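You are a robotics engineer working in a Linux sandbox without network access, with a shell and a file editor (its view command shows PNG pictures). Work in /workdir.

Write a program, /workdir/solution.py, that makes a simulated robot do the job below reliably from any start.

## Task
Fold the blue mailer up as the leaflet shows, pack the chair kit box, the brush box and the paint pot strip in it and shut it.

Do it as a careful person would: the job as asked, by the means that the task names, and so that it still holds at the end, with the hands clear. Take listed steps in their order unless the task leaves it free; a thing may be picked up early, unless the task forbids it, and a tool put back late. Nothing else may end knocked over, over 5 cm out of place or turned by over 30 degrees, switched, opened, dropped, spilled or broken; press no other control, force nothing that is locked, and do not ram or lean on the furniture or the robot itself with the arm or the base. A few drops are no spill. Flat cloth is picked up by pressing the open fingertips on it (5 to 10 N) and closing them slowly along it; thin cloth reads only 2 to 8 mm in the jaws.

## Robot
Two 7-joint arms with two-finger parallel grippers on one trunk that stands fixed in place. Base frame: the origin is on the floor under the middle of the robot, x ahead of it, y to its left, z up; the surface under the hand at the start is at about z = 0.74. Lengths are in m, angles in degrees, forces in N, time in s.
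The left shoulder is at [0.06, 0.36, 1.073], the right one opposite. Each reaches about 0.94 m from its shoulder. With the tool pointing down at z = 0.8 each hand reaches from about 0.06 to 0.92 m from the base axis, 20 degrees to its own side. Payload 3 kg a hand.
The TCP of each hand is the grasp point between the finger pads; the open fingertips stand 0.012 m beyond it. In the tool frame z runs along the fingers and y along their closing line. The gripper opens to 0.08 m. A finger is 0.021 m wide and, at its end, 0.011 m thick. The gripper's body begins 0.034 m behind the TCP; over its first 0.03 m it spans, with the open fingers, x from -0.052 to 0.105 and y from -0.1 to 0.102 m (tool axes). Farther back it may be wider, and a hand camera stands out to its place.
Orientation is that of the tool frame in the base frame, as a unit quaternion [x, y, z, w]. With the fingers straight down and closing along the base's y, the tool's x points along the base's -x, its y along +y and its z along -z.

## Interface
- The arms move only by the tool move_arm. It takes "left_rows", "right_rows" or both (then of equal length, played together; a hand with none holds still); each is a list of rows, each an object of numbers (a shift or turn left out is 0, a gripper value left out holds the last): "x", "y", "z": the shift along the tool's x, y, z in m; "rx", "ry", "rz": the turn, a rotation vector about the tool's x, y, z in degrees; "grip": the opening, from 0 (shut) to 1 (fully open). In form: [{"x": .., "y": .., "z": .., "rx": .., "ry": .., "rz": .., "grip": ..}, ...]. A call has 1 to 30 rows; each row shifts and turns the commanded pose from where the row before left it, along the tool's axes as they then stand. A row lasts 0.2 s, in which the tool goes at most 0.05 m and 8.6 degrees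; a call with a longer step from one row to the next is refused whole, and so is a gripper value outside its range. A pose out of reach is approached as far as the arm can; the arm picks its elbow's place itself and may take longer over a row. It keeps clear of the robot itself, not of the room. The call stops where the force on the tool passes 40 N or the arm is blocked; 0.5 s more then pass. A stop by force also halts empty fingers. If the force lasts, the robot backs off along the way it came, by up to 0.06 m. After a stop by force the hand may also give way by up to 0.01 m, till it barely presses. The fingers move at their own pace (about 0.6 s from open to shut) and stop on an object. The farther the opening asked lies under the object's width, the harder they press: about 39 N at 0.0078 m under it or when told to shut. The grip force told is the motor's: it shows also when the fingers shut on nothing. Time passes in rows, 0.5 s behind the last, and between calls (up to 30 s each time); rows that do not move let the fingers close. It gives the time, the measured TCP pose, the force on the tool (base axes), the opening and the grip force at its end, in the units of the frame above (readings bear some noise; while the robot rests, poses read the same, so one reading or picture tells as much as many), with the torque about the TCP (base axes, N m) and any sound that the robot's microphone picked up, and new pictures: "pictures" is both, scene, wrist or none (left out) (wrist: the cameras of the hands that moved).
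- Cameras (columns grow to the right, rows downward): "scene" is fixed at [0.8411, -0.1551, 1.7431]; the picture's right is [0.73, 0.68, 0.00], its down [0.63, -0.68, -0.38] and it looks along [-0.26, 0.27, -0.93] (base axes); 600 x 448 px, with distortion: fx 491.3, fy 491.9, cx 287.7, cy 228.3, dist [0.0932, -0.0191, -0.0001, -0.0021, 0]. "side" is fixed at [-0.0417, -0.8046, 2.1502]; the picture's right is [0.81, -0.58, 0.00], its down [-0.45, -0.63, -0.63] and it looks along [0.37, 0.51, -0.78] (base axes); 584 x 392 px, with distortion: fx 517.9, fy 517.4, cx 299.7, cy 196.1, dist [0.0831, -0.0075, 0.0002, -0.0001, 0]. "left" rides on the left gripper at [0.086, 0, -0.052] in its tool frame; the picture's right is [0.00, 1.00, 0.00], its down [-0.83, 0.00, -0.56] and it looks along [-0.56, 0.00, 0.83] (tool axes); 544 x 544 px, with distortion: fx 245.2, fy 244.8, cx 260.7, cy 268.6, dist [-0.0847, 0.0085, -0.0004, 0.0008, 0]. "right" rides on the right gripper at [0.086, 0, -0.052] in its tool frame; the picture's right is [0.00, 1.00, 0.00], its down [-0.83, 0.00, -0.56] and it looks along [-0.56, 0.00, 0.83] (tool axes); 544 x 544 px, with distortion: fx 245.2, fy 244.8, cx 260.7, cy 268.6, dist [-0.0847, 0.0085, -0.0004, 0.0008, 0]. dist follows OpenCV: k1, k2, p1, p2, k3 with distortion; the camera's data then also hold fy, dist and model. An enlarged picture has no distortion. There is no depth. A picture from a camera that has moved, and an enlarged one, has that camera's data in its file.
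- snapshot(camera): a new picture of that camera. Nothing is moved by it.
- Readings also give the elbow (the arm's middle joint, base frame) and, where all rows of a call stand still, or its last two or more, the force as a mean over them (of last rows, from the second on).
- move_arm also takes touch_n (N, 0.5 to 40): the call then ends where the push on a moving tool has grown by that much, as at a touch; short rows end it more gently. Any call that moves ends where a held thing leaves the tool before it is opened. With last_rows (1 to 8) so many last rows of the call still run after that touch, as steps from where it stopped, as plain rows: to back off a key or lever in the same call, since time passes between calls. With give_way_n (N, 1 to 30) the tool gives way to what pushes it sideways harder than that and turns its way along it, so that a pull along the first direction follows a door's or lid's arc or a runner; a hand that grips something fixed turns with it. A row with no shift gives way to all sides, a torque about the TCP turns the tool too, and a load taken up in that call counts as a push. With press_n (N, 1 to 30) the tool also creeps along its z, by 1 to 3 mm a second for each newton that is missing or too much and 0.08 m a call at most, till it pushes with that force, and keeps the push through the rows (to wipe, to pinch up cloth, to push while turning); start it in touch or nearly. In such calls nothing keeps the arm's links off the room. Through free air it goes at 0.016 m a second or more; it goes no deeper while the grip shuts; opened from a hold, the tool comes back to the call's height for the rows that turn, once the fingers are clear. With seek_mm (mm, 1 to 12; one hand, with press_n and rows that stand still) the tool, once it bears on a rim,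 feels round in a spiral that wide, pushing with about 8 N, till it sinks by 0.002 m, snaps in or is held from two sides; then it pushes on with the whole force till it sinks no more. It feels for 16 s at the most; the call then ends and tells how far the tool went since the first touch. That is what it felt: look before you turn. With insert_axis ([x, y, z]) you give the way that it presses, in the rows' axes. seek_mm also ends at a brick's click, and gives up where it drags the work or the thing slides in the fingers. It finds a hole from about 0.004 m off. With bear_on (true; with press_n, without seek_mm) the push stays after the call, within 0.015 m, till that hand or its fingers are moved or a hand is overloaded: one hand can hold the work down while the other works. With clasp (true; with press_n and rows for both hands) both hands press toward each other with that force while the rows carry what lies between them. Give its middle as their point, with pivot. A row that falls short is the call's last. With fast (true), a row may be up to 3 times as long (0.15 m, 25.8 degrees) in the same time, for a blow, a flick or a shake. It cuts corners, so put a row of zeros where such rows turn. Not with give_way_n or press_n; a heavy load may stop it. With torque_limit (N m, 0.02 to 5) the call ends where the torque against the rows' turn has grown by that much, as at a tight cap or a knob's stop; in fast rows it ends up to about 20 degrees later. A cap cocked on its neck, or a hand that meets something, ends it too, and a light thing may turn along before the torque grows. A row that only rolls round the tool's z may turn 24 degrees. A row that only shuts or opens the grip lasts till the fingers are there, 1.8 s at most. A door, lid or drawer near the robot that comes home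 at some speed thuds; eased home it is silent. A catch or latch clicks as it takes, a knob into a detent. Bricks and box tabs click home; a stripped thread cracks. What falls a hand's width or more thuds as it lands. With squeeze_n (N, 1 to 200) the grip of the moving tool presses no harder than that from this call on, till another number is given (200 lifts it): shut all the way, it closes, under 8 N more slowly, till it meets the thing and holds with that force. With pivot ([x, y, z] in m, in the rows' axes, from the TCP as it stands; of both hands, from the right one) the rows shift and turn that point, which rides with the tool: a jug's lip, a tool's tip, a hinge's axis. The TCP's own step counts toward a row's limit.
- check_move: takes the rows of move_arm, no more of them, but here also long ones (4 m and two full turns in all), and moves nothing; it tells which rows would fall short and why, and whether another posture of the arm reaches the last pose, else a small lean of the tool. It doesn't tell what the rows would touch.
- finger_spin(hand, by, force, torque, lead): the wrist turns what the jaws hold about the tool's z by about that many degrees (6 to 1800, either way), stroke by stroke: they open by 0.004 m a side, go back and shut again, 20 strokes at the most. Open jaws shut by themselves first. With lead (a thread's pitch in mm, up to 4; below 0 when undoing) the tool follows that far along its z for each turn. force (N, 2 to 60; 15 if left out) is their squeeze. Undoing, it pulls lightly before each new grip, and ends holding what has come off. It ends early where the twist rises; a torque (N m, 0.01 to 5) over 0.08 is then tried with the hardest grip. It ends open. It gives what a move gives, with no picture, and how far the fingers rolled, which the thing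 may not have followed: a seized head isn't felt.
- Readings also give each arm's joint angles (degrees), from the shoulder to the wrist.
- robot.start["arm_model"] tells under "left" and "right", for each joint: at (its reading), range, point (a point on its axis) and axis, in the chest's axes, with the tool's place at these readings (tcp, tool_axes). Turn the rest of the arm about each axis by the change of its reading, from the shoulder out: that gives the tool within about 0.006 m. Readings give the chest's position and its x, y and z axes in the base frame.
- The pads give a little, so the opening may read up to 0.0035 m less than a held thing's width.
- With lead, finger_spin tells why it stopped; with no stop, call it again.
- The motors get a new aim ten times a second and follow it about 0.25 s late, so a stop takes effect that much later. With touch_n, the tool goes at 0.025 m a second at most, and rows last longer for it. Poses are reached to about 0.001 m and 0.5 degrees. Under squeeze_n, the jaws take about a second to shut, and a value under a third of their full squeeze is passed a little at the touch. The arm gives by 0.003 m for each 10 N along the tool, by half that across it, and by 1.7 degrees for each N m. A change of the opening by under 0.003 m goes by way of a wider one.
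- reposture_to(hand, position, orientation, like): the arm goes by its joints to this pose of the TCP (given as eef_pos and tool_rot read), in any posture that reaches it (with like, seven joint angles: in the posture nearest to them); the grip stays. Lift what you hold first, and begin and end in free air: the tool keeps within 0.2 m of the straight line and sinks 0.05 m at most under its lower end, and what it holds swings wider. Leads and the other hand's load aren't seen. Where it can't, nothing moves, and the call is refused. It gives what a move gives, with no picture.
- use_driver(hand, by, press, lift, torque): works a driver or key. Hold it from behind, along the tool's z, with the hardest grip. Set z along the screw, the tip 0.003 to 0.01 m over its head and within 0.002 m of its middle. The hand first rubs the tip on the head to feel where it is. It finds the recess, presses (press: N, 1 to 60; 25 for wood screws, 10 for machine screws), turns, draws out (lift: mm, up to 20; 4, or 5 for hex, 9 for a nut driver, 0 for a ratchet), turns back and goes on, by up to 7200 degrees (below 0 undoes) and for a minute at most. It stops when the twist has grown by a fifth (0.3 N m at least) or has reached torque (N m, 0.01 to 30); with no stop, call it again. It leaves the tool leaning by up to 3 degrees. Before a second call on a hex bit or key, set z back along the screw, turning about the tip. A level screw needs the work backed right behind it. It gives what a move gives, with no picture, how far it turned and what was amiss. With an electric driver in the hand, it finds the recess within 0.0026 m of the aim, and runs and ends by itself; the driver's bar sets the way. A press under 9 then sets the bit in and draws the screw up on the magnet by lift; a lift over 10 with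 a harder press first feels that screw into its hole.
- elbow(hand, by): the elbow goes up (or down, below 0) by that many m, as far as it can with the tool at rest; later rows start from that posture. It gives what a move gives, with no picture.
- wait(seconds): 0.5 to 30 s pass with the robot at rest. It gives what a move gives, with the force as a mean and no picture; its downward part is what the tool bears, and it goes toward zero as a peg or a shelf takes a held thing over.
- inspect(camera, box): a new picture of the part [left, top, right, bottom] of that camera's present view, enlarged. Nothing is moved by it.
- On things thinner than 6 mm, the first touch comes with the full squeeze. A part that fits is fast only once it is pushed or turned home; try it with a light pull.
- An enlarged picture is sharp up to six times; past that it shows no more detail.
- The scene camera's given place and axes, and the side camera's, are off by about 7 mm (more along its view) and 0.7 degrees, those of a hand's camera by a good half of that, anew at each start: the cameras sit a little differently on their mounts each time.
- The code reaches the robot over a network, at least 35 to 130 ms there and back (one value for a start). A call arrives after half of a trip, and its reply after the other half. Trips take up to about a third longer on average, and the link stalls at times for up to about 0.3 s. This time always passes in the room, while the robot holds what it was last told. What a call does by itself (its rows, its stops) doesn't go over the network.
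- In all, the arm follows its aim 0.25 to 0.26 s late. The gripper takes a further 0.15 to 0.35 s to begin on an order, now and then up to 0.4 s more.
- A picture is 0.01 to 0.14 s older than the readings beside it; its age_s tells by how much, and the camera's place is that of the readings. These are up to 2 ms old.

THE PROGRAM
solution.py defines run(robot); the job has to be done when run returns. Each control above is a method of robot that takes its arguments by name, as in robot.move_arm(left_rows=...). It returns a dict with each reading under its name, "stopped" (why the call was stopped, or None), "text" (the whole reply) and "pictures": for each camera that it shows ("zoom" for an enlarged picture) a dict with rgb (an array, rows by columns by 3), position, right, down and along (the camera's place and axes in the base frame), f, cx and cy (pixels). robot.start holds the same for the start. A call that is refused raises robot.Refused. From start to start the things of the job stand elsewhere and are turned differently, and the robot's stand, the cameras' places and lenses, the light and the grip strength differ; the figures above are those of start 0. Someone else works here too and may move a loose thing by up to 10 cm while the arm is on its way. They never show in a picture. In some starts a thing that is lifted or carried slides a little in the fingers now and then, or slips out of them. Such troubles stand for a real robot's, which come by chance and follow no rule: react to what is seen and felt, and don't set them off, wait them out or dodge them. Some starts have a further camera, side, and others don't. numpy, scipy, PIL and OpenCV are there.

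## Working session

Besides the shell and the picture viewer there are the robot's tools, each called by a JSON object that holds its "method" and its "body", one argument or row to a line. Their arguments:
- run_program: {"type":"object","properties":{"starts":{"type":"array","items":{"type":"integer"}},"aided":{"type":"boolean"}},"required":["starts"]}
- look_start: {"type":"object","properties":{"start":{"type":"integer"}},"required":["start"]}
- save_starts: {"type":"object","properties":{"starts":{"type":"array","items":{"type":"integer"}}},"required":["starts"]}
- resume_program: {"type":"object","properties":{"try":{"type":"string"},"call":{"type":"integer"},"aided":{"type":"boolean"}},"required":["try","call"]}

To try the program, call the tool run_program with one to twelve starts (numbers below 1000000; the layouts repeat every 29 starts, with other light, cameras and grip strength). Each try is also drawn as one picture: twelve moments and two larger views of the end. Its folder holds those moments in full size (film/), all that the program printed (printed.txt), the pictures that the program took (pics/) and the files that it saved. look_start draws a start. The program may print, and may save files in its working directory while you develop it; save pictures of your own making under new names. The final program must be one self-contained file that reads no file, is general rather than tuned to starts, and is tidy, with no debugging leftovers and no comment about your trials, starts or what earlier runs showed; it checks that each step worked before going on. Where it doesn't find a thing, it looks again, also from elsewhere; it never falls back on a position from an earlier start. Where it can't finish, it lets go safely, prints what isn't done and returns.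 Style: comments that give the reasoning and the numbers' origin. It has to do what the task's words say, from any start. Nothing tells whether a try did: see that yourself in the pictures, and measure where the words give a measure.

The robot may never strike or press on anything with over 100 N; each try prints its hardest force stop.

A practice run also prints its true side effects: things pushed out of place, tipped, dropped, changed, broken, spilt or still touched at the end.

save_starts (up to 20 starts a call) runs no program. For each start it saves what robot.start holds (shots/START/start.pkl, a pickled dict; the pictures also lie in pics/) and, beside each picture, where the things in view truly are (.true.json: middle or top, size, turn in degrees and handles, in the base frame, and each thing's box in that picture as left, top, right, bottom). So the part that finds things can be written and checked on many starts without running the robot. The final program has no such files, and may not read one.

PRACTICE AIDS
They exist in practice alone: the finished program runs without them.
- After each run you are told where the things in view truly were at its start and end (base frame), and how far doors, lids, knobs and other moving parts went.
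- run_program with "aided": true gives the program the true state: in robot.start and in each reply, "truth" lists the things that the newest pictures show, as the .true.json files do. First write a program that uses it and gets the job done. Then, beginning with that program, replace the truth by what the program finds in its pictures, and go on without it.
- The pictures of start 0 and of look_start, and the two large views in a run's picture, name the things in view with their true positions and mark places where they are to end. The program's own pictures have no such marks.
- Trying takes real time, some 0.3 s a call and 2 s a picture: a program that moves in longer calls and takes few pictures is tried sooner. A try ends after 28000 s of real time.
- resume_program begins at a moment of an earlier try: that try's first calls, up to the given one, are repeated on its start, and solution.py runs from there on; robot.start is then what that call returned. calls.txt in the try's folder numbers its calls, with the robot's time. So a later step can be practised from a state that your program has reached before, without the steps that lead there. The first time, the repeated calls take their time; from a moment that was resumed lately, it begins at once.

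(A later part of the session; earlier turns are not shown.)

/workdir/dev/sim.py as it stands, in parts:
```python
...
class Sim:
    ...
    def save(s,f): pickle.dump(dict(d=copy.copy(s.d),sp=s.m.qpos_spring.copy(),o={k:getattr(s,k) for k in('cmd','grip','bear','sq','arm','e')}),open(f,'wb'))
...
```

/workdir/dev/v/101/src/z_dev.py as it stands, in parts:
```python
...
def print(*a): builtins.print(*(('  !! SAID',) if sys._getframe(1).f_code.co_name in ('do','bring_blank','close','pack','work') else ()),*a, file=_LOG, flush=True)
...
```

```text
truly, parts that move: blue mailer front wall turns from 90 (shut) to 0 (open) degrees: 0 at the start, -12.7 to 151 on the way, 87.5 at the end; blue mailer right outer wall turns from 90 (shut) to 0 (open) degrees: -0 at the start, -0.1 to 90.4 on the way, 89.6 at the end; blue mailer back wall turns from 90 (shut) to 0 (open) degrees: -0 at the start, -0 to 134.8 on the way, 85.3 at the end; blue mailer right front ear turns from 90 (shut) to 0 (open) degrees: -0 at the start, -33.6 to 90.4 on the way, 89.4 at the end; blue mailer right back ear turns from 90 (shut) to 0 (open) degrees: 0 at the start, -0.5 to 91.1 on the way, 89.4 at the end; blue mailer right wall top turns from 90 (shut) to 0 (open) degrees: -0 at the start, -0 to 98.2 on the way, 94.3 at the end; blue mailer left outer wall turns from 90 (shut) to 0 (open) degrees: -0 at the start, -0.1 to 90.4 on the way, 89.6 at the end; blue mailer left front ear turns from 90 (shut) to 0 (open) degrees: -0 at the start, -33.6 to 90 on the way, 89.4 at the end
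The mailer is folded, packed and shut.

start 107: the program ran to its end; ended at 763 s after 390 calls; force stops 0; side effects: none; picture: runs/101_start107/film.png
truly, at the start (base frame, m): blue mailer middle [0.672, 0.232, 0.741], turned 160.0 degrees; chair kit box middle [0.669, -0.138, 0.76], turned -92.0 degrees; blue mailer inside top [0.671, 0.228, 0.743], turned 160.0 degrees; brush box middle [0.754, -0.141, 0.76], turned -92.0 degrees; paint pot strip middle [0.829, -0.144, 0.76], turned -92.0 degrees; blue mailer right back ear middle [0.542, 0.19, 0.741], turned to 0.0 degrees (shut 90.0, open 0.0); blue mailer right lid wing middle [0.519, 0.109, 0.741], turned to 0.0 degrees (shut 90.0, open 0.0); blue mailer right wall top middle [0.523, 0.286, 0.741], turned to -0.0 degrees (shut 90.0, open 0.0); blue mailer right outer wall middle [0.558, 0.274, 0.741], turned to -0.0 degrees (shut 90.0, open 0.0); blue mailer right inner wall middle [0.489, 0.299, 0.741], turned to -0.0 degrees (shut 90.0, open 0.0); packing board middle [0.754, -0.141, 0.746], turned -92.0 degrees; blue mailer back wall middle [0.643, 0.152, 0.741], turned to -0.0 degrees (shut 90.0, open 0.0); blue mailer tuck flap middle [0.587, -0.001, 0.741], turned to -0.0 degrees (shut 90.0, open 0.0); blue mailer lid middle [0.614, 0.074, 0.741], turned to -0.0 degrees (shut 90.0, open 0.0); blue mailer right front ear middle [0.6, 0.347, 0.741], turned to -0.0 degrees (shut 90.0, open 0.0); blue mailer front wall middle [0.701, 0.311, 0.741], turned to 0.0 degrees (shut 90.0, open 0.0)
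truly, at the end (base frame, m): blue mailer middle [0.548, 0.138, 0.741], turned -89.0 degrees; chair kit box middle [0.551, 0.136, 0.751], turned -89.0 degrees; blue mailer inside top [0.552, 0.138, 0.743], turned -89.0 degrees; brush box middle [0.551, 0.138, 0.767], turned -89.0 degrees; paint pot strip middle [0.551, 0.137, 0.783], turned -89.0 degrees; blue mailer right wall top middle [0.548, 0.053, 0.808], turned to 94.1 degrees (shut 90.0, open 0.0); blue mailer left wall top middle [0.547, 0.223, 0.808], turned to 92.1 degrees (shut 90.0, open 0.0); blue mailer right lid wing middle [0.556, 0.062, 0.783], turned to 92.7 degrees (shut 90.0, open 0.0); blue mailer left lid wing middle [0.554, 0.213, 0.783], turned to 94.1 degrees (shut 90.0, open 0.0); blue mailer right outer wall middle [0.548, 0.049, 0.775], turned to 89.6 degrees (shut 90.0, open 0.0); blue mailer right front ear middle [0.517, 0.052, 0.775], turned to 89.4 degrees (shut 90.0, open 0.0); blue mailer right inner wall middle [0.548, 0.056, 0.775], turned to 85.3 degrees (shut 90.0, open 0.0); blue mailer left outer wall middle [0.547, 0.226, 0.775], turned to 89.5 degrees (shut 90.0, open 0.0); blue mailer left front ear middle [0.515, 0.223, 0.775], turned to 89.4 degrees (shut 90.0, open 0.0); blue mailer left inner wall middle [0.547, 0.219, 0.776], turned to 87.3 degrees (shut 90.0, open 0.0); blue mailer lid middle [0.554, 0.138, 0.807], turned to 95.4 degrees (shut 90.0, open 0.0)
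truly, parts that move: blue mailer right back ear turns from 90 (shut) to 0 (open) degrees: 0 at the start, -0.1 to 90.9 on the way, 89.8 at the end; blue mailer right lid wing turns from 90 (shut) to 0 (open) degrees: 0 at the start, 0 to 172 on the way, 92.7 at the end; blue mailer right wall top turns from 90 (shut) to 0 (open) degrees: -0 at the start, -0 to 98.4 on the way, 94.1 at the end; blue mailer right outer wall turns from 90 (shut) to 0 (open) degrees: -0 at the start, -0 to 90.4 on the way, 89.6 at the end; blue mailer right inner wall turns from 90 (shut) to 0 (open) degrees: -0 at the start, -0 to 99.1 on the way, 85.3 at the end; blue mailer back wall turns from 90 (shut) to 0 (open) degrees: -0 at the start, -0 to 134.1 on the way, 86 at the end; blue mailer tuck flap turns from 90 (shut) to 0 (open) degrees: -0 at the start, -22 to 110.6 on the way, 83.4 at the end; blue mailer lid turns from 90 (shut) to 0 (open) degrees: -0 at the start, -119.6 to 95.5 on the way, 95.4 at the end
The mailer is folded, packed and shut.

start 108: the program ran to its end; ended at 752 s after 373 calls; force stops 0; side effects: none; picture: runs/101_start108/film.png
truly, at the start (base frame, m): blue mailer middle [0.45, 0.166, 0.741], turned -84.0 degrees; chair kit box middle [0.561, -0.149, 0.76], turned 173.0 degrees; blue mailer inside top [0.454, 0.167, 0.743], turned -84.0 degrees; brush box middle [0.551, -0.233, 0.76], turned 173.0 degrees; paint pot strip middle [0.542, -0.308, 0.76], turned 173.0 degrees; blue mailer left lid wing middle [0.606, 0.285, 0.741], turned to 0.0 degrees (shut 90.0, open 0.0); blue mailer lid middle [0.617, 0.184, 0.741], turned to -0.0 degrees (shut 90.0, open 0.0); blue mailer tuck flap middle [0.697, 0.193, 0.741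], turned to -0.0 degrees (shut 90.0, open 0.0); blue mailer left back ear middle [0.522, 0.282, 0.741], turned to 0.0 degrees (shut 90.0, open 0.0); blue mailer back wall middle [0.535, 0.175, 0.741], turned to -0.0 degrees (shut 90.0, open 0.0); packing board middle [0.551, -0.233, 0.746], turned 173.0 degrees; blue mailer right lid wing middle [0.628, 0.083, 0.741], turned to 0.0 degrees (shut 90.0, open 0.0); blue mailer left outer wall middle [0.437, 0.288, 0.741], turned to -0.0 degrees (shut 90.0, open 0.0); blue mailer right back ear middle [0.544, 0.068, 0.741], turned to 0.0 degrees (shut 90.0, open 0.0); blue mailer left wall top middle [0.433, 0.324, 0.741], turned to -0.0 degrees (shut 90.0, open 0.0); blue mailer left inner wall middle [0.429, 0.36, 0.741], turned to -0.0 degrees (shut 90.0, open 0.0)
truly, at the end (base frame, m): blue mailer middle [0.522, 0.106, 0.741], turned -90.0 degrees; chair kit box middle [0.525, 0.108, 0.751], turned -89.0 degrees; blue mailer inside top [0.526, 0.107, 0.743], turned -90.0 degrees; brush box middle [0.523, 0.107, 0.767], turned -89.0 degrees; paint pot strip middle [0.526, 0.105, 0.783], turned -89.0 degrees; blue mailer left wall top middle [0.522, 0.192, 0.808], turned to 92.0 degrees (shut 90.0, open 0.0); blue mailer right wall top middle [0.523, 0.021, 0.808], turned to 94.0 degrees (shut 90.0, open 0.0); blue mailer left lid wing middle [0.529, 0.182, 0.783], turned to 94.0 degrees (shut 90.0, open 0.0); blue mailer right lid wing middle [0.529, 0.031, 0.783], turned to 92.9 degrees (shut 90.0, open 0.0); blue mailer left front ear middle [0.49, 0.191, 0.775], turned to 89.4 degrees (shut 90.0, open 0.0); blue mailer left outer wall middle [0.522, 0.195, 0.775], turned to 89.5 degrees (shut 90.0, open 0.0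); blue mailer right front ear middle [0.491, 0.021, 0.775], turned to 89.4 degrees (shut 90.0, open 0.0); blue mailer right outer wall middle [0.523, 0.018, 0.775], turned to 89.6 degrees (shut 90.0, open 0.0); blue mailer left inner wall middle [0.522, 0.188, 0.776], turned to 87.4 degrees (shut 90.0, open 0.0); blue mailer right inner wall middle [0.523, 0.025, 0.775], turned to 85.3 degrees (shut 90.0, open 0.0); blue mailer lid middle [0.528, 0.107, 0.807], turned to 94.9 degrees (shut 90.0, open 0.0)
truly, parts that move: blue mailer left lid wing turns from 90 (shut) to 0 (open) degrees: 0 at the start, -7 to 172 on the way, 94 at the end; blue mailer lid turns from 90 (shut) to 0 (open) degrees: -0 at the start, -120.2 to 94.9 on the way, 94.9 at the end; blue mailer tuck flap turns from 90 (shut) to 0 (open) degrees: -0 at the start, -23.6 to 108.6 on the way, 84 at the end; blue mailer left back ear turns from 90 (shut) to 0 (open) degrees: 0 at the start, -1.4 to 92.4 on the way, 89.4 at the end; blue mailer back wall turns from 90 (shut) to 0 (open) degrees: -0 at the start, -0 to 135.7 on the way, 86.3 at the end; blue mailer right lid wing turns from 90 (shut) to 0 (open) degrees: 0 at the start, -1.4 to 172 on the way, 92.9 at the end; blue mailer left outer wall turns from 90 (shut) to 0 (open) degrees: -0 at the start, -0.2 to 90.4 on the way, 89.5 at the end; blue mailer right back ear turns from 90 (shut) to 0 (open) degrees: 0 at the start, -1.4 to 90.9 on the way, 90 at the end
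The mailer is folded, packed and shut.

start 111: the program ran to its end; ended at 788 s after 403 calls; force stops 0; side effects: none; picture: runs/101_start111/film.png
truly, at the start (base frame, m): blue mailer middle [0.649, 0.098, 0.741], turned 44.0 degrees; chair kit box middle [0.598, -0.403, 0.76], turned -9.0 degrees; blue mailer inside top [0.647, 0.1, 0.743], turned 44.0 degrees; brush box middle [0.611, -0.319, 0.76], turned -9.0 degrees; paint pot strip middle [0.623, -0.245, 0.76], turned -9.0 degrees; packing board middle [0.611, -0.319, 0.746], turned -9.0 degrees; blue mailer back wall middle [0.59, 0.159, 0.741], turned to -0.0 degrees (shut 90.0, open 0.0); blue mailer front wall middle [0.708, 0.037, 0.741], turned to 0.0 degrees (shut 90.0, open 0.0); blue mailer right outer wall middle [0.737, 0.182, 0.741], turned to -0.0 degrees (shut 90.0, open 0.0); blue mailer right back ear middle [0.669, 0.232, 0.741], turned to 0.0 degrees (shut 90.0, open 0.0); blue mailer right front ear middle [0.785, 0.112, 0.741], turned to -0.0 degrees (shut 90.0, open 0.0); blue mailer left outer wall middle [0.561, 0.013, 0.741], turned to -0.0 degrees (shut 90.0, open 0.0); blue mailer right wall top middle [0.764, 0.208, 0.741], turned to -0.0 degrees (shut 90.0, open 0.0); blue mailer left back ear middle [0.514, 0.083, 0.741], turned to 0.0 degrees (shut 90.0, open 0.0); blue mailer lid middle [0.533, 0.219, 0.741], turned to -0.0 degrees (shut 90.0, open 0.0); blue mailer left front ear middle [0.63, -0.037, 0.741], turned to -0.0 degrees (shut 90.0, open 0.0)
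truly, at the end (base frame, m): blue mailer middle [0.503, 0.126, 0.741], turned -89.0 degrees; chair kit box middle [0.506, 0.126, 0.751], turned 91.0 degrees; blue mailer inside top [0.507, 0.126, 0.743], turned -89.0 degrees; brush box middle [0.505, 0.124, 0.767], turned 91.0 degrees; paint pot strip middle [0.503, 0.122, 0.783], turned 92.0 degrees; blue mailer left wall top middle [0.502, 0.211, 0.808], turned to 92.2 degrees (shut 90.0, open 0.0); blue mailer right wall top middle [0.504, 0.04, 0.808], turned to 94.3 degrees (shut 90.0, open 0.0); blue mailer left lid wing middle [0.509, 0.201, 0.782], turned to 94.3 degrees (shut 90.0, open 0.0); blue mailer left front ear middle [0.471, 0.21, 0.775], turned to 89.4 degrees (shut 90.0, open 0.0); blue mailer left outer wall middle [0.502, 0.214, 0.775], turned to 89.6 degrees (shut 90.0, open 0.0); blue mailer right lid wing middle [0.511, 0.05, 0.782], turned to 92.2 degrees (shut 90.0, open 0.0); blue mailer left inner wall middle [0.502, 0.207, 0.776], turned to 87.2 degrees (shut 90.0, open 0.0); blue mailer lid middle [0.508, 0.126, 0.807], turned to 95.1 degrees (shut 90.0, open 0.0); blue mailer right outer wall middle [0.504, 0.037, 0.775], turned to 89.6 degrees (shut 90.0, open 0.0); blue mailer right front ear middle [0.473, 0.04, 0.775], turned to 89.4 degrees (shut 90.0, open 0.0); blue mailer right inner wall middle [0.504, 0.044, 0.775], turned to 85.1 degrees (shut 90.0, open 0.0)
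truly, parts that move: blue mailer back wall turns from 90 (shut) to 0 (open) degrees: -0 at the start, -0 to 133.8 on the way, 86.7 at the end; blue mailer front wall turns from 90 (shut) to 0 (open) degrees: 0 at the start, -14.4 to 150.7 on the way, 85.6 at the end; blue mailer right outer wall turns from 90 (shut) to 0 (open) degrees: -0 at the start, -0 to 90.4 on the way, 89.6 at the end; blue mailer right back ear turns from 90 (shut) to 0 (open) degrees: 0 at the start, -0.1 to 90.7 on the way, 89.4 at the end; blue mailer right front ear turns from 90 (shut) to 0 (open) degrees: -0 at the start, -32.4 to 92.7 on the way, 89.4 at the end; blue mailer left outer wall turns from 90 (shut) to 0 (open) degrees: -0 at the start, -0.1 to 90.4 on the way, 89.6 at the end; blue mailer right wall top turns from 90 (shut) to 0 (open) degrees: -0 at the start, -0 to 98.2 on the way, 94.3 at the end; blue mailer left back ear turns from 90 (shut) to 0 (open) degrees: 0 at the start, 0 to 91.4 on the way, 89.4 at the end
Sliding the blank: a fingertip has caught.
The mailer is folded, packed and shut.

start 112: the program ran to its end; ended at 719 s after 354 calls; force stops 0; side effects: none; picture: runs/101_start112/film.png
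truly, at the start (base frame, m): blue mailer middle [0.596, 0.073, 0.741], turned -99.0 degrees; chair kit box middle [0.525, -0.408, 0.76], turned -6.0 degrees; blue mailer inside top [0.6, 0.073, 0.743], turned -99.0 degrees; brush box middle [0.534, -0.324, 0.76], turned -6.0 degrees; paint pot strip middle [0.542, -0.249, 0.76], turned -6.0 degrees; packing board middle [0.534, -0.324, 0.746], turned -6.0 degrees; blue mailer back wall middle [0.68, 0.061, 0.741], turned to -0.0 degrees (shut 90.0, open 0.0); blue mailer left back ear middle [0.694, 0.167, 0.741], turned to 0.0 degrees (shut 90.0, open 0.0); blue mailer left outer wall middle [0.614, 0.194, 0.741], turned to -0.0 degrees (shut 90.0, open 0.0); blue mailer right inner wall middle [0.567, -0.119, 0.741], turned to -0.0 degrees (shut 90.0, open 0.0); blue mailer lid middle [0.762, 0.048, 0.741], turned to -0.0 degrees (shut 90.0, open 0.0); blue mailer left lid wing middle [0.777, 0.149, 0.741], turned to 0.0 degrees (shut 90.0, open 0.0); blue mailer left wall top middle [0.619, 0.231, 0.741], turned to -0.0 degrees (shut 90.0, open 0.0); blue mailer front wall middle [0.512, 0.086, 0.741], turned to 0.0 degrees (shut 90.0, open 0.0); blue mailer left front ear middle [0.529, 0.192, 0.741], turned to -0.0 degrees (shut 90.0, open 0.0); blue mailer right back ear middle [0.662, -0.045, 0.741], turned to 0.0 degrees (shut 90.0, open 0.0)
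truly, at the end (base frame, m): blue mailer middle [0.529, 0.118, 0.741], turned -90.0 degrees; chair kit box middle [0.531, 0.119, 0.751], turned 90.0 degrees; brush box middle [0.53, 0.118, 0.767], turned 90.0 degrees; paint pot strip middle [0.53, 0.118, 0.783], turned 90.0 degrees; blue mailer right wall top middle [0.53, 0.032, 0.808], turned to 93.6 degrees (shut 90.0, open 0.0); blue mailer left wall top middle [0.529, 0.203, 0.808], turned to 92.4 degrees (shut 90.0, open 0.0); blue mailer right lid wing middle [0.537, 0.042, 0.783], turned to 92.7 degrees (shut 90.0, open 0.0); blue mailer left lid wing middle [0.536, 0.193, 0.783], turned to 93.9 degrees (shut 90.0, open 0.0); blue mailer right front ear middle [0.498, 0.032, 0.776], turned to 89.4 degrees (shut 90.0, open 0.0); blue mailer right outer wall middle [0.53, 0.029, 0.775], turned to 89.6 degrees (shut 90.0, open 0.0); blue mailer left front ear middle [0.497, 0.202, 0.776], turned to 89.4 degrees (shut 90.0, open 0.0); blue mailer right inner wall middle [0.53, 0.036, 0.775], turned to 85.8 degrees (shut 90.0, open 0.0); blue mailer left outer wall middle [0.529, 0.206, 0.775], turned to 89.5 degrees (shut 90.0, open 0.0); blue mailer left inner wall middle [0.529, 0.199, 0.776], turned to 87.0 degrees (shut 90.0, open 0.0); blue mailer lid middle [0.535, 0.118, 0.808], turned to 94.8 degrees (shut 90.0, open 0.0); blue mailer left back ear middle [0.56, 0.203, 0.775], turned to 89.4 degrees (shut 90.0, open 0.0)
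truly, parts that move: blue mailer back wall turns from 90 (shut) to 0 (open) degrees: -0 at the start, -0 to 134.9 on the way, 86.2 at the end; blue mailer left back ear turns from 90 (shut) to 0 (open) degrees: 0 at the start, -0.6 to 91.3 on the way, 89.4 at the end; blue mailer left outer wall turns from 90 (shut) to 0 (open) degrees: -0 at the start, -0.1 to 90.4 on the way, 89.5 at the end; blue mailer right inner wall turns from 90 (shut) to 0 (open) degrees: -0 at the start, -31 to 111.3 on the way, 85.8 at the end; blue mailer lid turns from 90 (shut) to 0 (open) degrees: -0 at the start, -119.7 to 94.8 on the way, 94.8 at the end; blue mailer left lid wing turns from 90 (shut) to 0 (open) degrees: 0 at the start, -2 to 172 on the way, 93.9 at the end; blue mailer left wall top turns from 90 (shut) to 0 (open) degrees: -0 at the start, -0 to 94.5 on the way, 92.4 at the end; blue mailer front wall turns from 90 (shut) to 0 (open) degrees: 0 at the start, -13.7 to 150.7 on the way, 84.7 at the end
The mailer is folded, packed and shut.

start 113: the program ran to its end; ended at 762 s after 392 calls; force stops 0; side effects: none; picture: runs/101_start113/film.png
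truly, at the start (base frame, m): blue mailer middle [0.544, 0.089, 0.741], turned -100.0 degrees; chair kit box middle [0.699, -0.326, 0.76], turned 44.0 degrees; blue mailer inside top [0.548, 0.089, 0.743], turned -100.0 degrees; brush box middle [0.64, -0.265, 0.76], turned 44.0 degrees; paint pot strip middle [0.587, -0.212, 0.76], turned 44.0 degrees; packing board middle [0.64, -0.265, 0.746], turned 44.0 degrees; blue mailer left back ear middle [0.646, 0.18, 0.741], turned to 0.0 degrees (shut 90.0, open 0.0); blue mailer left wall top middle [0.573, 0.245, 0.741], turned to -0.0 degrees (shut 90.0, open 0.0); blue mailer left lid wing middle [0.728, 0.159, 0.741], turned to 0.0 degrees (shut 90.0, open 0.0); blue mailer left outer wall middle [0.566, 0.209, 0.741], turned to -0.0 degrees (shut 90.0, open 0.0); blue mailer left inner wall middle [0.58, 0.281, 0.741], turned to -0.0 degrees (shut 90.0, open 0.0); blue mailer back wall middle [0.628, 0.074, 0.741], turned to -0.0 degrees (shut 90.0, open 0.0); blue mailer right inner wall middle [0.509, -0.102, 0.741], turned to -0.0 degrees (shut 90.0, open 0.0); blue mailer lid middle [0.71, 0.059, 0.741], turned to -0.0 degrees (shut 90.0, open 0.0); blue mailer left front ear middle [0.482, 0.21, 0.741], turned to -0.0 degrees (shut 90.0, open 0.0); blue mailer right wall top middle [0.515, -0.067, 0.741], turned to -0.0 degrees (shut 90.0, open 0.0)
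truly, at the end (base frame, m): blue mailer middle [0.545, 0.124, 0.741], turned -90.0 degrees; chair kit box middle [0.549, 0.124, 0.751], turned 90.0 degrees; blue mailer inside top [0.549, 0.124, 0.743], turned -90.0 degrees; brush box middle [0.548, 0.124, 0.767], turned 90.0 degrees; paint pot strip middle [0.548, 0.123, 0.783], turned 90.0 degrees; blue mailer right wall top middle [0.546, 0.039, 0.808], turned to 94.1 degrees (shut 90.0, open 0.0); blue mailer left wall top middle [0.545, 0.21, 0.808], turned to 91.4 degrees (shut 90.0, open 0.0); blue mailer right lid wing middle [0.553, 0.049, 0.782], turned to 92.9 degrees (shut 90.0, open 0.0); blue mailer left lid wing middle [0.552, 0.2, 0.782], turned to 94.3 degrees (shut 90.0, open 0.0); blue mailer right outer wall middle [0.546, 0.036, 0.775], turned to 89.6 degrees (shut 90.0, open 0.0); blue mailer right front ear middle [0.516, 0.039, 0.775], turned to 89.4 degrees (shut 90.0, open 0.0); blue mailer left outer wall middle [0.545, 0.213, 0.775], turned to 89.6 degrees (shut 90.0, open 0.0); blue mailer left front ear middle [0.514, 0.209, 0.775], turned to 89.4 degrees (shut 90.0, open 0.0); blue mailer right inner wall middle [0.546, 0.043, 0.775], turned to 85.3 degrees (shut 90.0, open 0.0); blue mailer left inner wall middle [0.545, 0.206, 0.776], turned to 88.0 degrees (shut 90.0, open 0.0); blue mailer lid middle [0.551, 0.124, 0.807], turned to 95.3 degrees (shut 90.0, open 0.0)
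truly, parts that move: blue mailer left back ear turns from 90 (shut) to 0 (open) degrees: 0 at the start, 0 to 91 on the way, 89.4 at the end; blue mailer left wall top turns from 90 (shut) to 0 (open) degrees: -0 at the start, -0 to 93.3 on the way, 91.4 at the end; blue mailer left lid wing turns from 90 (shut) to 0 (open) degrees: 0 at the start, -2.3 to 172 on the way, 94.3 at the end; blue mailer left outer wall turns from 90 (shut) to 0 (open) degrees: -0 at the start, -0.2 to 90.4 on the way, 89.6 at the end; blue mailer left inner wall turns from 90 (shut) to 0 (open) degrees: -0 at the start, -0 to 111.6 on the way, 88 at the end; blue mailer back wall turns from 90 (shut) to 0 (open) degrees: -0 at the start, -0 to 134.2 on the way, 86.6 at the end; blue mailer right inner wall turns from 90 (shut) to 0 (open) degrees: -0 at the start, -0 to 110.4 on the way, 85.3 at the end; blue mailer lid turns from 90 (shut) to 0 (open) degrees: -0 at the start, -119.1 to 95.3 on the way, 95.3 at the end
Packing: the brush box has slipped out.
Packing: the brush box lay too near to another thing.
The mailer is folded, packed and shut.

start 118: the program ran to its end; ended at 706 s after 367 calls; force stops 0; side effects: none; picture: runs/101_start118/film.png
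truly, at the start (base frame, m): blue mailer middle [0.526, 0.245, 0.741], turned -48.0 degrees; chair kit box middle [0.726, -0.283, 0.76], turned 55.0 degrees; blue mailer inside top [0.529, 0.248, 0.743], turned -48.0 degrees; brush box middle [0.657, -0.234, 0.76], turned 55.0 degrees; paint pot strip middle [0.595, -0.191, 0.76], turned 55.0 degrees; blue mailer front wall middle [0.464, 0.188, 0.741], turned to 0.0 degrees (shut 90.0, open 0.0); blue mailer right front ear middle [0.537, 0.11, 0.741], turned to -0.0 degrees (shut 90.0, open 0.0); blue mailer right outer wall middle [0.609, 0.155, 0.741], turned to -0.0 degrees (shut 90.0, open 0.0); blue mailer right wall top middle [0.634, 0.128, 0.741], turned to -0.0 degrees (shut 90.0, open 0.0); blue mailer left front ear middle [0.392, 0.268, 0.741], turned to -0.0 degrees (shut 90.0, open 0.0); blue mailer back wall middle [0.589, 0.303, 0.741], turned to -0.0 degrees (shut 90.0, open 0.0); blue mailer right inner wall middle [0.658, 0.102, 0.741], turned to -0.0 degrees (shut 90.0, open 0.0); blue mailer right back ear middle [0.661, 0.222, 0.741], turned to 0.0 degrees (shut 90.0, open 0.0); blue mailer left outer wall middle [0.444, 0.335, 0.741], turned to -0.0 degrees (shut 90.0, open 0.0); blue mailer left wall top middle [0.419, 0.363, 0.741], turned to -0.0 degrees (shut 90.0, open 0.0); packing board middle [0.657, -0.234, 0.746], turned 55.0 degrees
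truly, at the end (base frame, m): blue mailer middle [0.536, 0.11, 0.741], turned -89.0 degrees; chair kit box middle [0.54, 0.111, 0.751], turned 91.0 degrees; blue mailer inside top [0.54, 0.11, 0.743], turned -89.0 degrees; brush box middle [0.538, 0.11, 0.767], turned 91.0 degrees; paint pot strip middle [0.538, 0.11, 0.783], turned 91.0 degrees; blue mailer left wall top middle [0.536, 0.196, 0.808], turned to 93.0 degrees (shut 90.0, open 0.0); blue mailer right wall top middle [0.537, 0.025, 0.808], turned to 94.0 degrees (shut 90.0, open 0.0); blue mailer left lid wing middle [0.543, 0.186, 0.783], turned to 94.0 degrees (shut 90.0, open 0.0); blue mailer right lid wing middle [0.544, 0.035, 0.783], turned to 92.5 degrees (shut 90.0, open 0.0); blue mailer left front ear middle [0.504, 0.195, 0.775], turned to 89.4 degrees (shut 90.0, open 0.0); blue mailer left outer wall middle [0.536, 0.199, 0.775], turned to 89.6 degrees (shut 90.0, open 0.0); blue mailer right front ear middle [0.505, 0.025, 0.775], turned to 89.4 degrees (shut 90.0, open 0.0); blue mailer right outer wall middle [0.537, 0.022, 0.775], turned to 89.6 degrees (shut 90.0, open 0.0); blue mailer left inner wall middle [0.536, 0.192, 0.776], turned to 86.4 degrees (shut 90.0, open 0.0); blue mailer right inner wall middle [0.537, 0.029, 0.775], turned to 85.4 degrees (shut 90.0, open 0.0); blue mailer lid middle [0.543, 0.11, 0.807], turned to 95.2 degrees (shut 90.0, open 0.0)
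truly, parts that move: blue mailer front wall turns from 90 (shut) to 0 (open) degrees: 0 at the start, -14.3 to 150.7 on the way, 84.8 at the end; blue mailer right front ear turns from 90 (shut) to 0 (open) degrees: -0 at the start, -32.9 to 90.4 on the way, 89.4 at the end; blue mailer right outer wall turns from 90 (shut) to 0 (open) degrees: -0 at the start, -0 to 90.4 on the way, 89.6 at the end; blue mailer right wall top turns from 90 (shut) to 0 (open) degrees: -0 at the start, -11.5 to 98.4 on the way, 94 at the end; blue mailer left front ear turns from 90 (shut) to 0 (open) degrees: -0 at the start, -32.9 to 90 on the way, 89.4 at the end; blue mailer back wall turns from 90 (shut) to 0 (open) degrees: -0 at the start, -0 to 136.4 on the way, 85.9 at the end; blue mailer right inner wall turns from 90 (shut) to 0 (open) degrees: -0 at the start, -30.6 to 110 on the way, 85.4 at the end; blue mailer right back ear turns from 90 (shut) to 0 (open) degrees: 0 at the start, -1.4 to 90.6 on the way, 89.6 at the end
The mailer is folded, packed and shut.

start 122: the program ran to its end; ended at 745 s after 367 calls; force stops 0; side effects: none; picture: runs/101_start122/film.png
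truly, at the start (base frame, m): blue mailer middle [0.583, 0.299, 0.741], turned -120.0 degrees; chair kit box middle [0.639, -0.038, 0.76], turned 86.0 degrees; blue mailer inside top [0.587, 0.297, 0.743], turned -120.0 degrees; brush box middle [0.554, -0.032, 0.76], turned 86.0 degrees; paint pot strip middle [0.479, -0.026, 0.76], turned 86.0 degrees; packing board middle [0.554, -0.032, 0.746], turned 86.0 degrees; blue mailer front wall middle [0.51, 0.342, 0.741], turned to 0.0 degrees (shut 90.0, open 0.0); blue mailer left front ear middle [0.566, 0.434, 0.741], turned to -0.0 degrees (shut 90.0, open 0.0); blue mailer left outer wall middle [0.645, 0.404, 0.741], turned to -0.0 degrees (shut 90.0, open 0.0); blue mailer right lid wing middle [0.677, 0.126, 0.741], turned to 0.0 degrees (shut 90.0, open 0.0); blue mailer left wall top middle [0.664, 0.436, 0.741], turned to -0.0 degrees (shut 90.0, open 0.0); blue mailer right inner wall middle [0.485, 0.131, 0.741], turned to -0.0 degrees (shut 90.0, open 0.0); blue mailer right front ear middle [0.457, 0.248, 0.741], turned to -0.0 degrees (shut 90.0, open 0.0); blue mailer right back ear middle [0.601, 0.164, 0.741], turned to 0.0 degrees (shut 90.0, open 0.0); blue mailer back wall middle [0.657, 0.256, 0.741], turned to -0.0 degrees (shut 90.0, open 0.0); blue mailer left inner wall middle [0.682, 0.467, 0.741], turned to -0.0 degrees (shut 90.0, open 0.0)
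truly, at the end (base frame, m): blue mailer middle [0.513, 0.232, 0.741], turned -90.0 degrees; blue mailer inside top [0.517, 0.232, 0.743], turned -90.0 degrees; brush box middle [0.517, 0.231, 0.767], turned 90.0 degrees; paint pot strip middle [0.519, 0.233, 0.783], turned 90.0 degrees; blue mailer right wall top middle [0.513, 0.147, 0.808], turned to 94.5 degrees (shut 90.0, open 0.0); blue mailer left wall top middle [0.513, 0.317, 0.808], turned to 93.0 degrees (shut 90.0, open 0.0); blue mailer right lid wing middle [0.52, 0.156, 0.783], turned to 92.9 degrees (shut 90.0, open 0.0); blue mailer left lid wing middle [0.52, 0.307, 0.783], turned to 94.6 degrees (shut 90.0, open 0.0); blue mailer right outer wall middle [0.513, 0.144, 0.775], turned to 89.6 degrees (shut 90.0, open 0.0); blue mailer right front ear middle [0.484, 0.147, 0.774], turned to 89.4 degrees (shut 90.0, open 0.0); blue mailer right inner wall middle [0.513, 0.151, 0.775], turned to 84.9 degrees (shut 90.0, open 0.0); blue mailer left outer wall middle [0.513, 0.321, 0.775], turned to 89.6 degrees (shut 90.0, open 0.0); blue mailer left front ear middle [0.484, 0.317, 0.774], turned to 89.4 degrees (shut 90.0, open 0.0); blue mailer left inner wall middle [0.513, 0.313, 0.776], turned to 86.4 degrees (shut 90.0, open 0.0); blue mailer lid middle [0.519, 0.232, 0.807], turned to 94.7 degrees (shut 90.0, open 0.0); blue mailer right back ear middle [0.544, 0.147, 0.775], turned to 89.4 degrees (shut 90.0, open 0.0)
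truly, parts that move: blue mailer front wall turns from 90 (shut) to 0 (open) degrees: 0 at the start, -14.4 to 150.5 on the way, 88.5 at the end; blue mailer left front ear turns from 90 (shut) to 0 (open) degrees: -0 at the start, -30.9 to 90 on the way, 89.4 at the end; blue mailer left outer wall turns from 90 (shut) to 0 (open) degrees: -0 at the start, -0.1 to 90.4 on the way, 89.6 at the end; blue mailer right lid wing turns from 90 (shut) to 0 (open) degrees: 0 at the start, 0 to 172 on the way, 92.9 at the end; blue mailer left wall top turns from 90 (shut) to 0 (open) degrees: -0 at the start, -0 to 96.8 on the way, 93 at the end; blue mailer right inner wall turns from 90 (shut) to 0 (open) degrees: -0 at the start, -0 to 99.1 on the way, 84.9 at the end; blue mailer right front ear turns from 90 (shut) to 0 (open) degrees: -0 at the start, -30.9 to 91 on the way, 89.4 at the end; blue mailer right back ear turns from 90 (shut) to 0 (open) degrees: 0 at the start, -1.2 to 91.1 on the way, 89.4 at the end
The mailer is folded, packed and shut.

start 128: the program ran to its end; ended at 777 s after 394 calls; force stops 0; side effects: none; picture: runs/101_start128/film.png
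truly, at the start (base frame, m): blue mailer middle [0.711, 0.182, 0.741], turned 57.0 degrees; chair kit box middle [0.711, -0.38, 0.76], turned -4.0 degrees; blue mailer inside top [0.707, 0.185, 0.743], turned 57.0 degrees; brush box middle [0.716, -0.295, 0.76], turned -4.0 degrees; paint pot strip middle [0.721, -0.221, 0.76], turned -4.0 degrees; blue mailer back wall middle [0.639, 0.229, 0.741], turned to -0.0 degrees (shut 90.0, open 0.0); blue mailer left back ear middle [0.582, 0.138, 0.741], turned to 0.0 degrees (shut 90.0, open 0.0); blue mailer lid middle [0.57, 0.274, 0.741], turned to -0.0 degrees (shut 90.0, open 0.0); blue mailer left outer wall middle [0.644, 0.08, 0.741], turned to -0.0 degrees (shut 90.0, open 0.0); blue mailer left lid wing middle [0.515, 0.189, 0.741], turned to 0.0 degrees (shut 90.0, open 0.0); blue mailer right back ear middle [0.699, 0.318, 0.741], turned to 0.0 degrees (shut 90.0, open 0.0); blue mailer left wall top middle [0.624, 0.049, 0.741], turned to -0.0 degrees (shut 90.0, open 0.0); blue mailer front wall middle [0.782, 0.136, 0.741], turned to 0.0 degrees (shut 90.0, open 0.0); packing board middle [0.716, -0.295, 0.746], turned -4.0 degrees; blue mailer right lid wing middle [0.625, 0.359, 0.741], turned to 0.0 degrees (shut 90.0, open 0.0); blue mailer right outer wall middle [0.777, 0.285, 0.741], turned to -0.0 degrees (shut 90.0, open 0.0)
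truly, at the end (base frame, m): blue mailer middle [0.543, 0.131, 0.741], turned -87.0 degrees; chair kit box middle [0.545, 0.131, 0.751], turned 93.0 degrees; blue mailer inside top [0.547, 0.132, 0.743], turned -87.0 degrees; brush box middle [0.545, 0.132, 0.767], turned 93.0 degrees; paint pot strip middle [0.544, 0.132, 0.783], turned 93.0 degrees; blue mailer right wall top middle [0.547, 0.046, 0.808], turned to 94.2 degrees (shut 90.0, open 0.0); blue mailer left wall top middle [0.539, 0.217, 0.808], turned to 92.7 degrees (shut 90.0, open 0.0); blue mailer right lid wing middle [0.553, 0.056, 0.782], turned to 92.6 degrees (shut 90.0, open 0.0); blue mailer left lid wing middle [0.546, 0.207, 0.782], turned to 93.6 degrees (shut 90.0, open 0.0); blue mailer right outer wall middle [0.548, 0.043, 0.775], turned to 89.6 degrees (shut 90.0, open 0.0); blue mailer left outer wall middle [0.539, 0.22, 0.775], turned to 89.6 degrees (shut 90.0, open 0.0); blue mailer right front ear middle [0.518, 0.045, 0.774], turned to 89.4 degrees (shut 90.0, open 0.0); blue mailer right inner wall middle [0.547, 0.05, 0.775], turned to 85.1 degrees (shut 90.0, open 0.0); blue mailer left inner wall middle [0.54, 0.213, 0.776], turned to 86.7 degrees (shut 90.0, open 0.0); blue mailer left front ear middle [0.51, 0.215, 0.774], turned to 89.4 degrees (shut 90.0, open 0.0); blue mailer lid middle [0.548, 0.132, 0.807], turned to 94.5 degrees (shut 90.0, open 0.0)
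truly, parts that move: blue mailer back wall turns from 90 (shut) to 0 (open) degrees: -0 at the start, -0 to 135.7 on the way, 87.2 at the end; blue mailer left back ear turns from 90 (shut) to 0 (open) degrees: 0 at the start, -1.3 to 90.9 on the way, 89.4 at the end; blue mailer lid turns from 90 (shut) to 0 (open) degrees: -0 at the start, -118.6 to 94.5 on the way, 94.5 at the end; blue mailer left outer wall turns from 90 (shut) to 0 (open) degrees: -0 at the start, -0.1 to 90.4 on the way, 89.6 at the end; blue mailer left lid wing turns from 90 (shut) to 0 (open) degrees: 0 at the start, -2.1 to 172 on the way, 93.6 at the end; blue mailer right back ear turns from 90 (shut) to 0 (open) degrees: 0 at the start, -1.3 to 91.1 on the way, 89.4 at the end; blue mailer left wall top turns from 90 (shut) to 0 (open) degrees: -0 at the start, -0.1 to 94.6 on the way, 92.7 at the end; blue mailer front wall turns from 90 (shut) to 0 (open) degrees: 0 at the start, -15.5 to 150.9 on the way, 88.3 at the end
The mailer is folded, packed and shut.

start 201: the program ran to its end; ended at 828 s after 418 calls; force stops 0; side effects: none; picture: runs/101_start201/film.png
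truly, at the start (base frame, m): blue mailer middle [0.776, 0.199, 0.741], turned 72.0 degrees; chair kit box middle [0.7, -0.176, 0.76], turned -119.0 degrees; blue mailer inside top [0.772, 0.2, 0.743], turned 72.0 degrees; brush box middle [0.774, -0.217, 0.76], turned -119.0 degrees; paint pot strip middle [0.84, -0.253, 0.76], turned -119.0 degrees; packing board middle [0.774, -0.217, 0.746], turned -119.0 degrees; blue mailer tuck flap middle [0.54, 0.277, 0.741], turned to -0.0 degrees (shut 90.0, open 0.0); blue mailer lid middle [0.616, 0.252, 0.741], turned to -0.0 degrees (shut 90.0, open 0.0); blue mailer left lid wing middle [0.584, 0.155, 0.741], turned to 0.0 degrees (shut 90.0, open 0.0); blue mailer back wall middle [0.695, 0.225, 0.741], turned to -0.0 degrees (shut 90.0, open 0.0); blue mailer right lid wing middle [0.648, 0.348, 0.741], turned to 0.0 degrees (shut 90.0, open 0.0); blue mailer left back ear middle [0.663, 0.123, 0.741], turned to 0.0 degrees (shut 90.0, open 0.0); blue mailer right back ear middle [0.73, 0.327, 0.741], turned to 0.0 degrees (shut 90.0, open 0.0); blue mailer left inner wall middle [0.715, 0.014, 0.741], turned to -0.0 degrees (shut 90.0, open 0.0); blue mailer left outer wall middle [0.737, 0.083, 0.741], turned to -0.0 degrees (shut 90.0, open 0.0); blue mailer left wall top middle [0.726, 0.048, 0.741], turned to -0.0 degrees (shut 90.0, open 0.0)
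truly, at the end (base frame, m): blue mailer middle [0.618, 0.134, 0.741], turned -90.0 degrees; chair kit box middle [0.62, 0.134, 0.751], turned -90.0 degrees; blue mailer inside top [0.622, 0.134, 0.743], turned -90.0 degrees; brush box middle [0.622, 0.133, 0.767], turned -90.0 degrees; paint pot strip middle [0.622, 0.133, 0.783], turned -88.0 degrees; blue mailer right wall top middle [0.619, 0.048, 0.808], turned to 93.9 degrees (shut 90.0, open 0.0); blue mailer left wall top middle [0.618, 0.219, 0.808], turned to 92.7 degrees (shut 90.0, open 0.0); blue mailer right lid wing middle [0.625, 0.058, 0.783], turned to 92.7 degrees (shut 90.0, open 0.0); blue mailer left lid wing middle [0.624, 0.209, 0.783], turned to 94.4 degrees (shut 90.0, open 0.0); blue mailer right outer wall middle [0.619, 0.045, 0.775], turned to 89.6 degrees (shut 90.0, open 0.0); blue mailer right front ear middle [0.587, 0.048, 0.775], turned to 89.4 degrees (shut 90.0, open 0.0); blue mailer right inner wall middle [0.619, 0.052, 0.775], turned to 85.5 degrees (shut 90.0, open 0.0); blue mailer left front ear middle [0.586, 0.219, 0.775], turned to 89.4 degrees (shut 90.0, open 0.0); blue mailer lid middle [0.624, 0.134, 0.807], turned to 94.6 degrees (shut 90.0, open 0.0); blue mailer left outer wall middle [0.618, 0.222, 0.775], turned to 89.6 degrees (shut 90.0, open 0.0); blue mailer left inner wall middle [0.618, 0.215, 0.776], turned to 86.7 degrees (shut 90.0, open 0.0)
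truly, parts that move: blue mailer tuck flap turns from 90 (shut) to 0 (open) degrees: -0 at the start, -10.2 to 107.9 on the way, 84.3 at the end; blue mailer lid turns from 90 (shut) to 0 (open) degrees: -0 at the start, -120 to 94.6 on the way, 94.6 at the end; blue mailer left lid wing turns from 90 (shut) to 0 (open) degrees: 0 at the start, -8 to 172 on the way, 94.4 at the end; blue mailer back wall turns from 90 (shut) to 0 (open) degrees: -0 at the start, -0 to 135 on the way, 86.8 at the end; blue mailer right lid wing turns from 90 (shut) to 0 (open) degrees: 0 at the start, -1 to 172 on the way, 92.7 at the end; blue mailer left back ear turns from 90 (shut) to 0 (open) degrees: 0 at the start, -0.7 to 90.9 on the way, 89.4 at the end; blue mailer right back ear turns from 90 (shut) to 0 (open) degrees: 0 at the start, -0.7 to 90.1 on the way, 90 at the end; blue mailer left inner wall turns from 90 (shut) to 0 (open) degrees: -0 at the start, -0 to 111.6 on the way, 86.7 at the end
The mailer is folded, packed and shut.
```

```bash
cd /workdir; cmp solution.py tmp/cand2.py && echo same; wc -l solution.py; ls runs | tail -15; ls runs/101_start94 runs/101_start94/film
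```

```text
same
1887 solution.py
100_start92
100_start95
100_start99
101_start100
101_start106
101_start107
101_start108
101_start111
101_start112
101_start113
101_start118
101_start122
101_start128
101_start201
101_start94
runs/101_start94:
calls.txt
film
film.png
pics
printed.txt
solution.py

runs/101_start94/film:
00_0s.png
01_29s.png
02_71s.png
03_97s.png
04_124s.png
05_184s.png
06_230s.png
07_332s.png
08_410s.png
09_514s.png
10_709s.png
11_784s.png
```

```bash
cd /workdir; python3 -c "
from PIL import Image, ImageDraw
import glob
ds=sorted(glob.glob('runs/101_start*'),key=lambda s:int(s.split('start')[1]))
ims=[]
for d in ds:
    f=sorted(glob.glob(d+'/film/*.png'))[-1]
    im=Image.open(f).convert('RGB'); print(d,im.size)
    ImageDraw.Draw(im).text((5,5),d,fill=(255,255,0))
    ims.append(im)
w,h=ims[0].size
S=Image.new('RGB',(w*4,h*3))
for i,im in enumerate(ims): S.paste(im.resize((w,h)),((i%4)*w,(i//4)*h))
S.save('tmp/end101.png'); print(S.size)
"
```

```text
runs/101_start94 (640, 400)
runs/101_start100 (640, 400)
runs/101_start106 (640, 400)
runs/101_start107 (640, 400)
runs/101_start108 (640, 400)
runs/101_start111 (640, 400)
runs/101_start112 (640, 400)
runs/101_start113 (640, 400)
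runs/101_start118 (640, 400)
runs/101_start122 (640, 400)
runs/101_start128 (640, 400)
runs/101_start201 (640, 400)
(2560, 1200)
```

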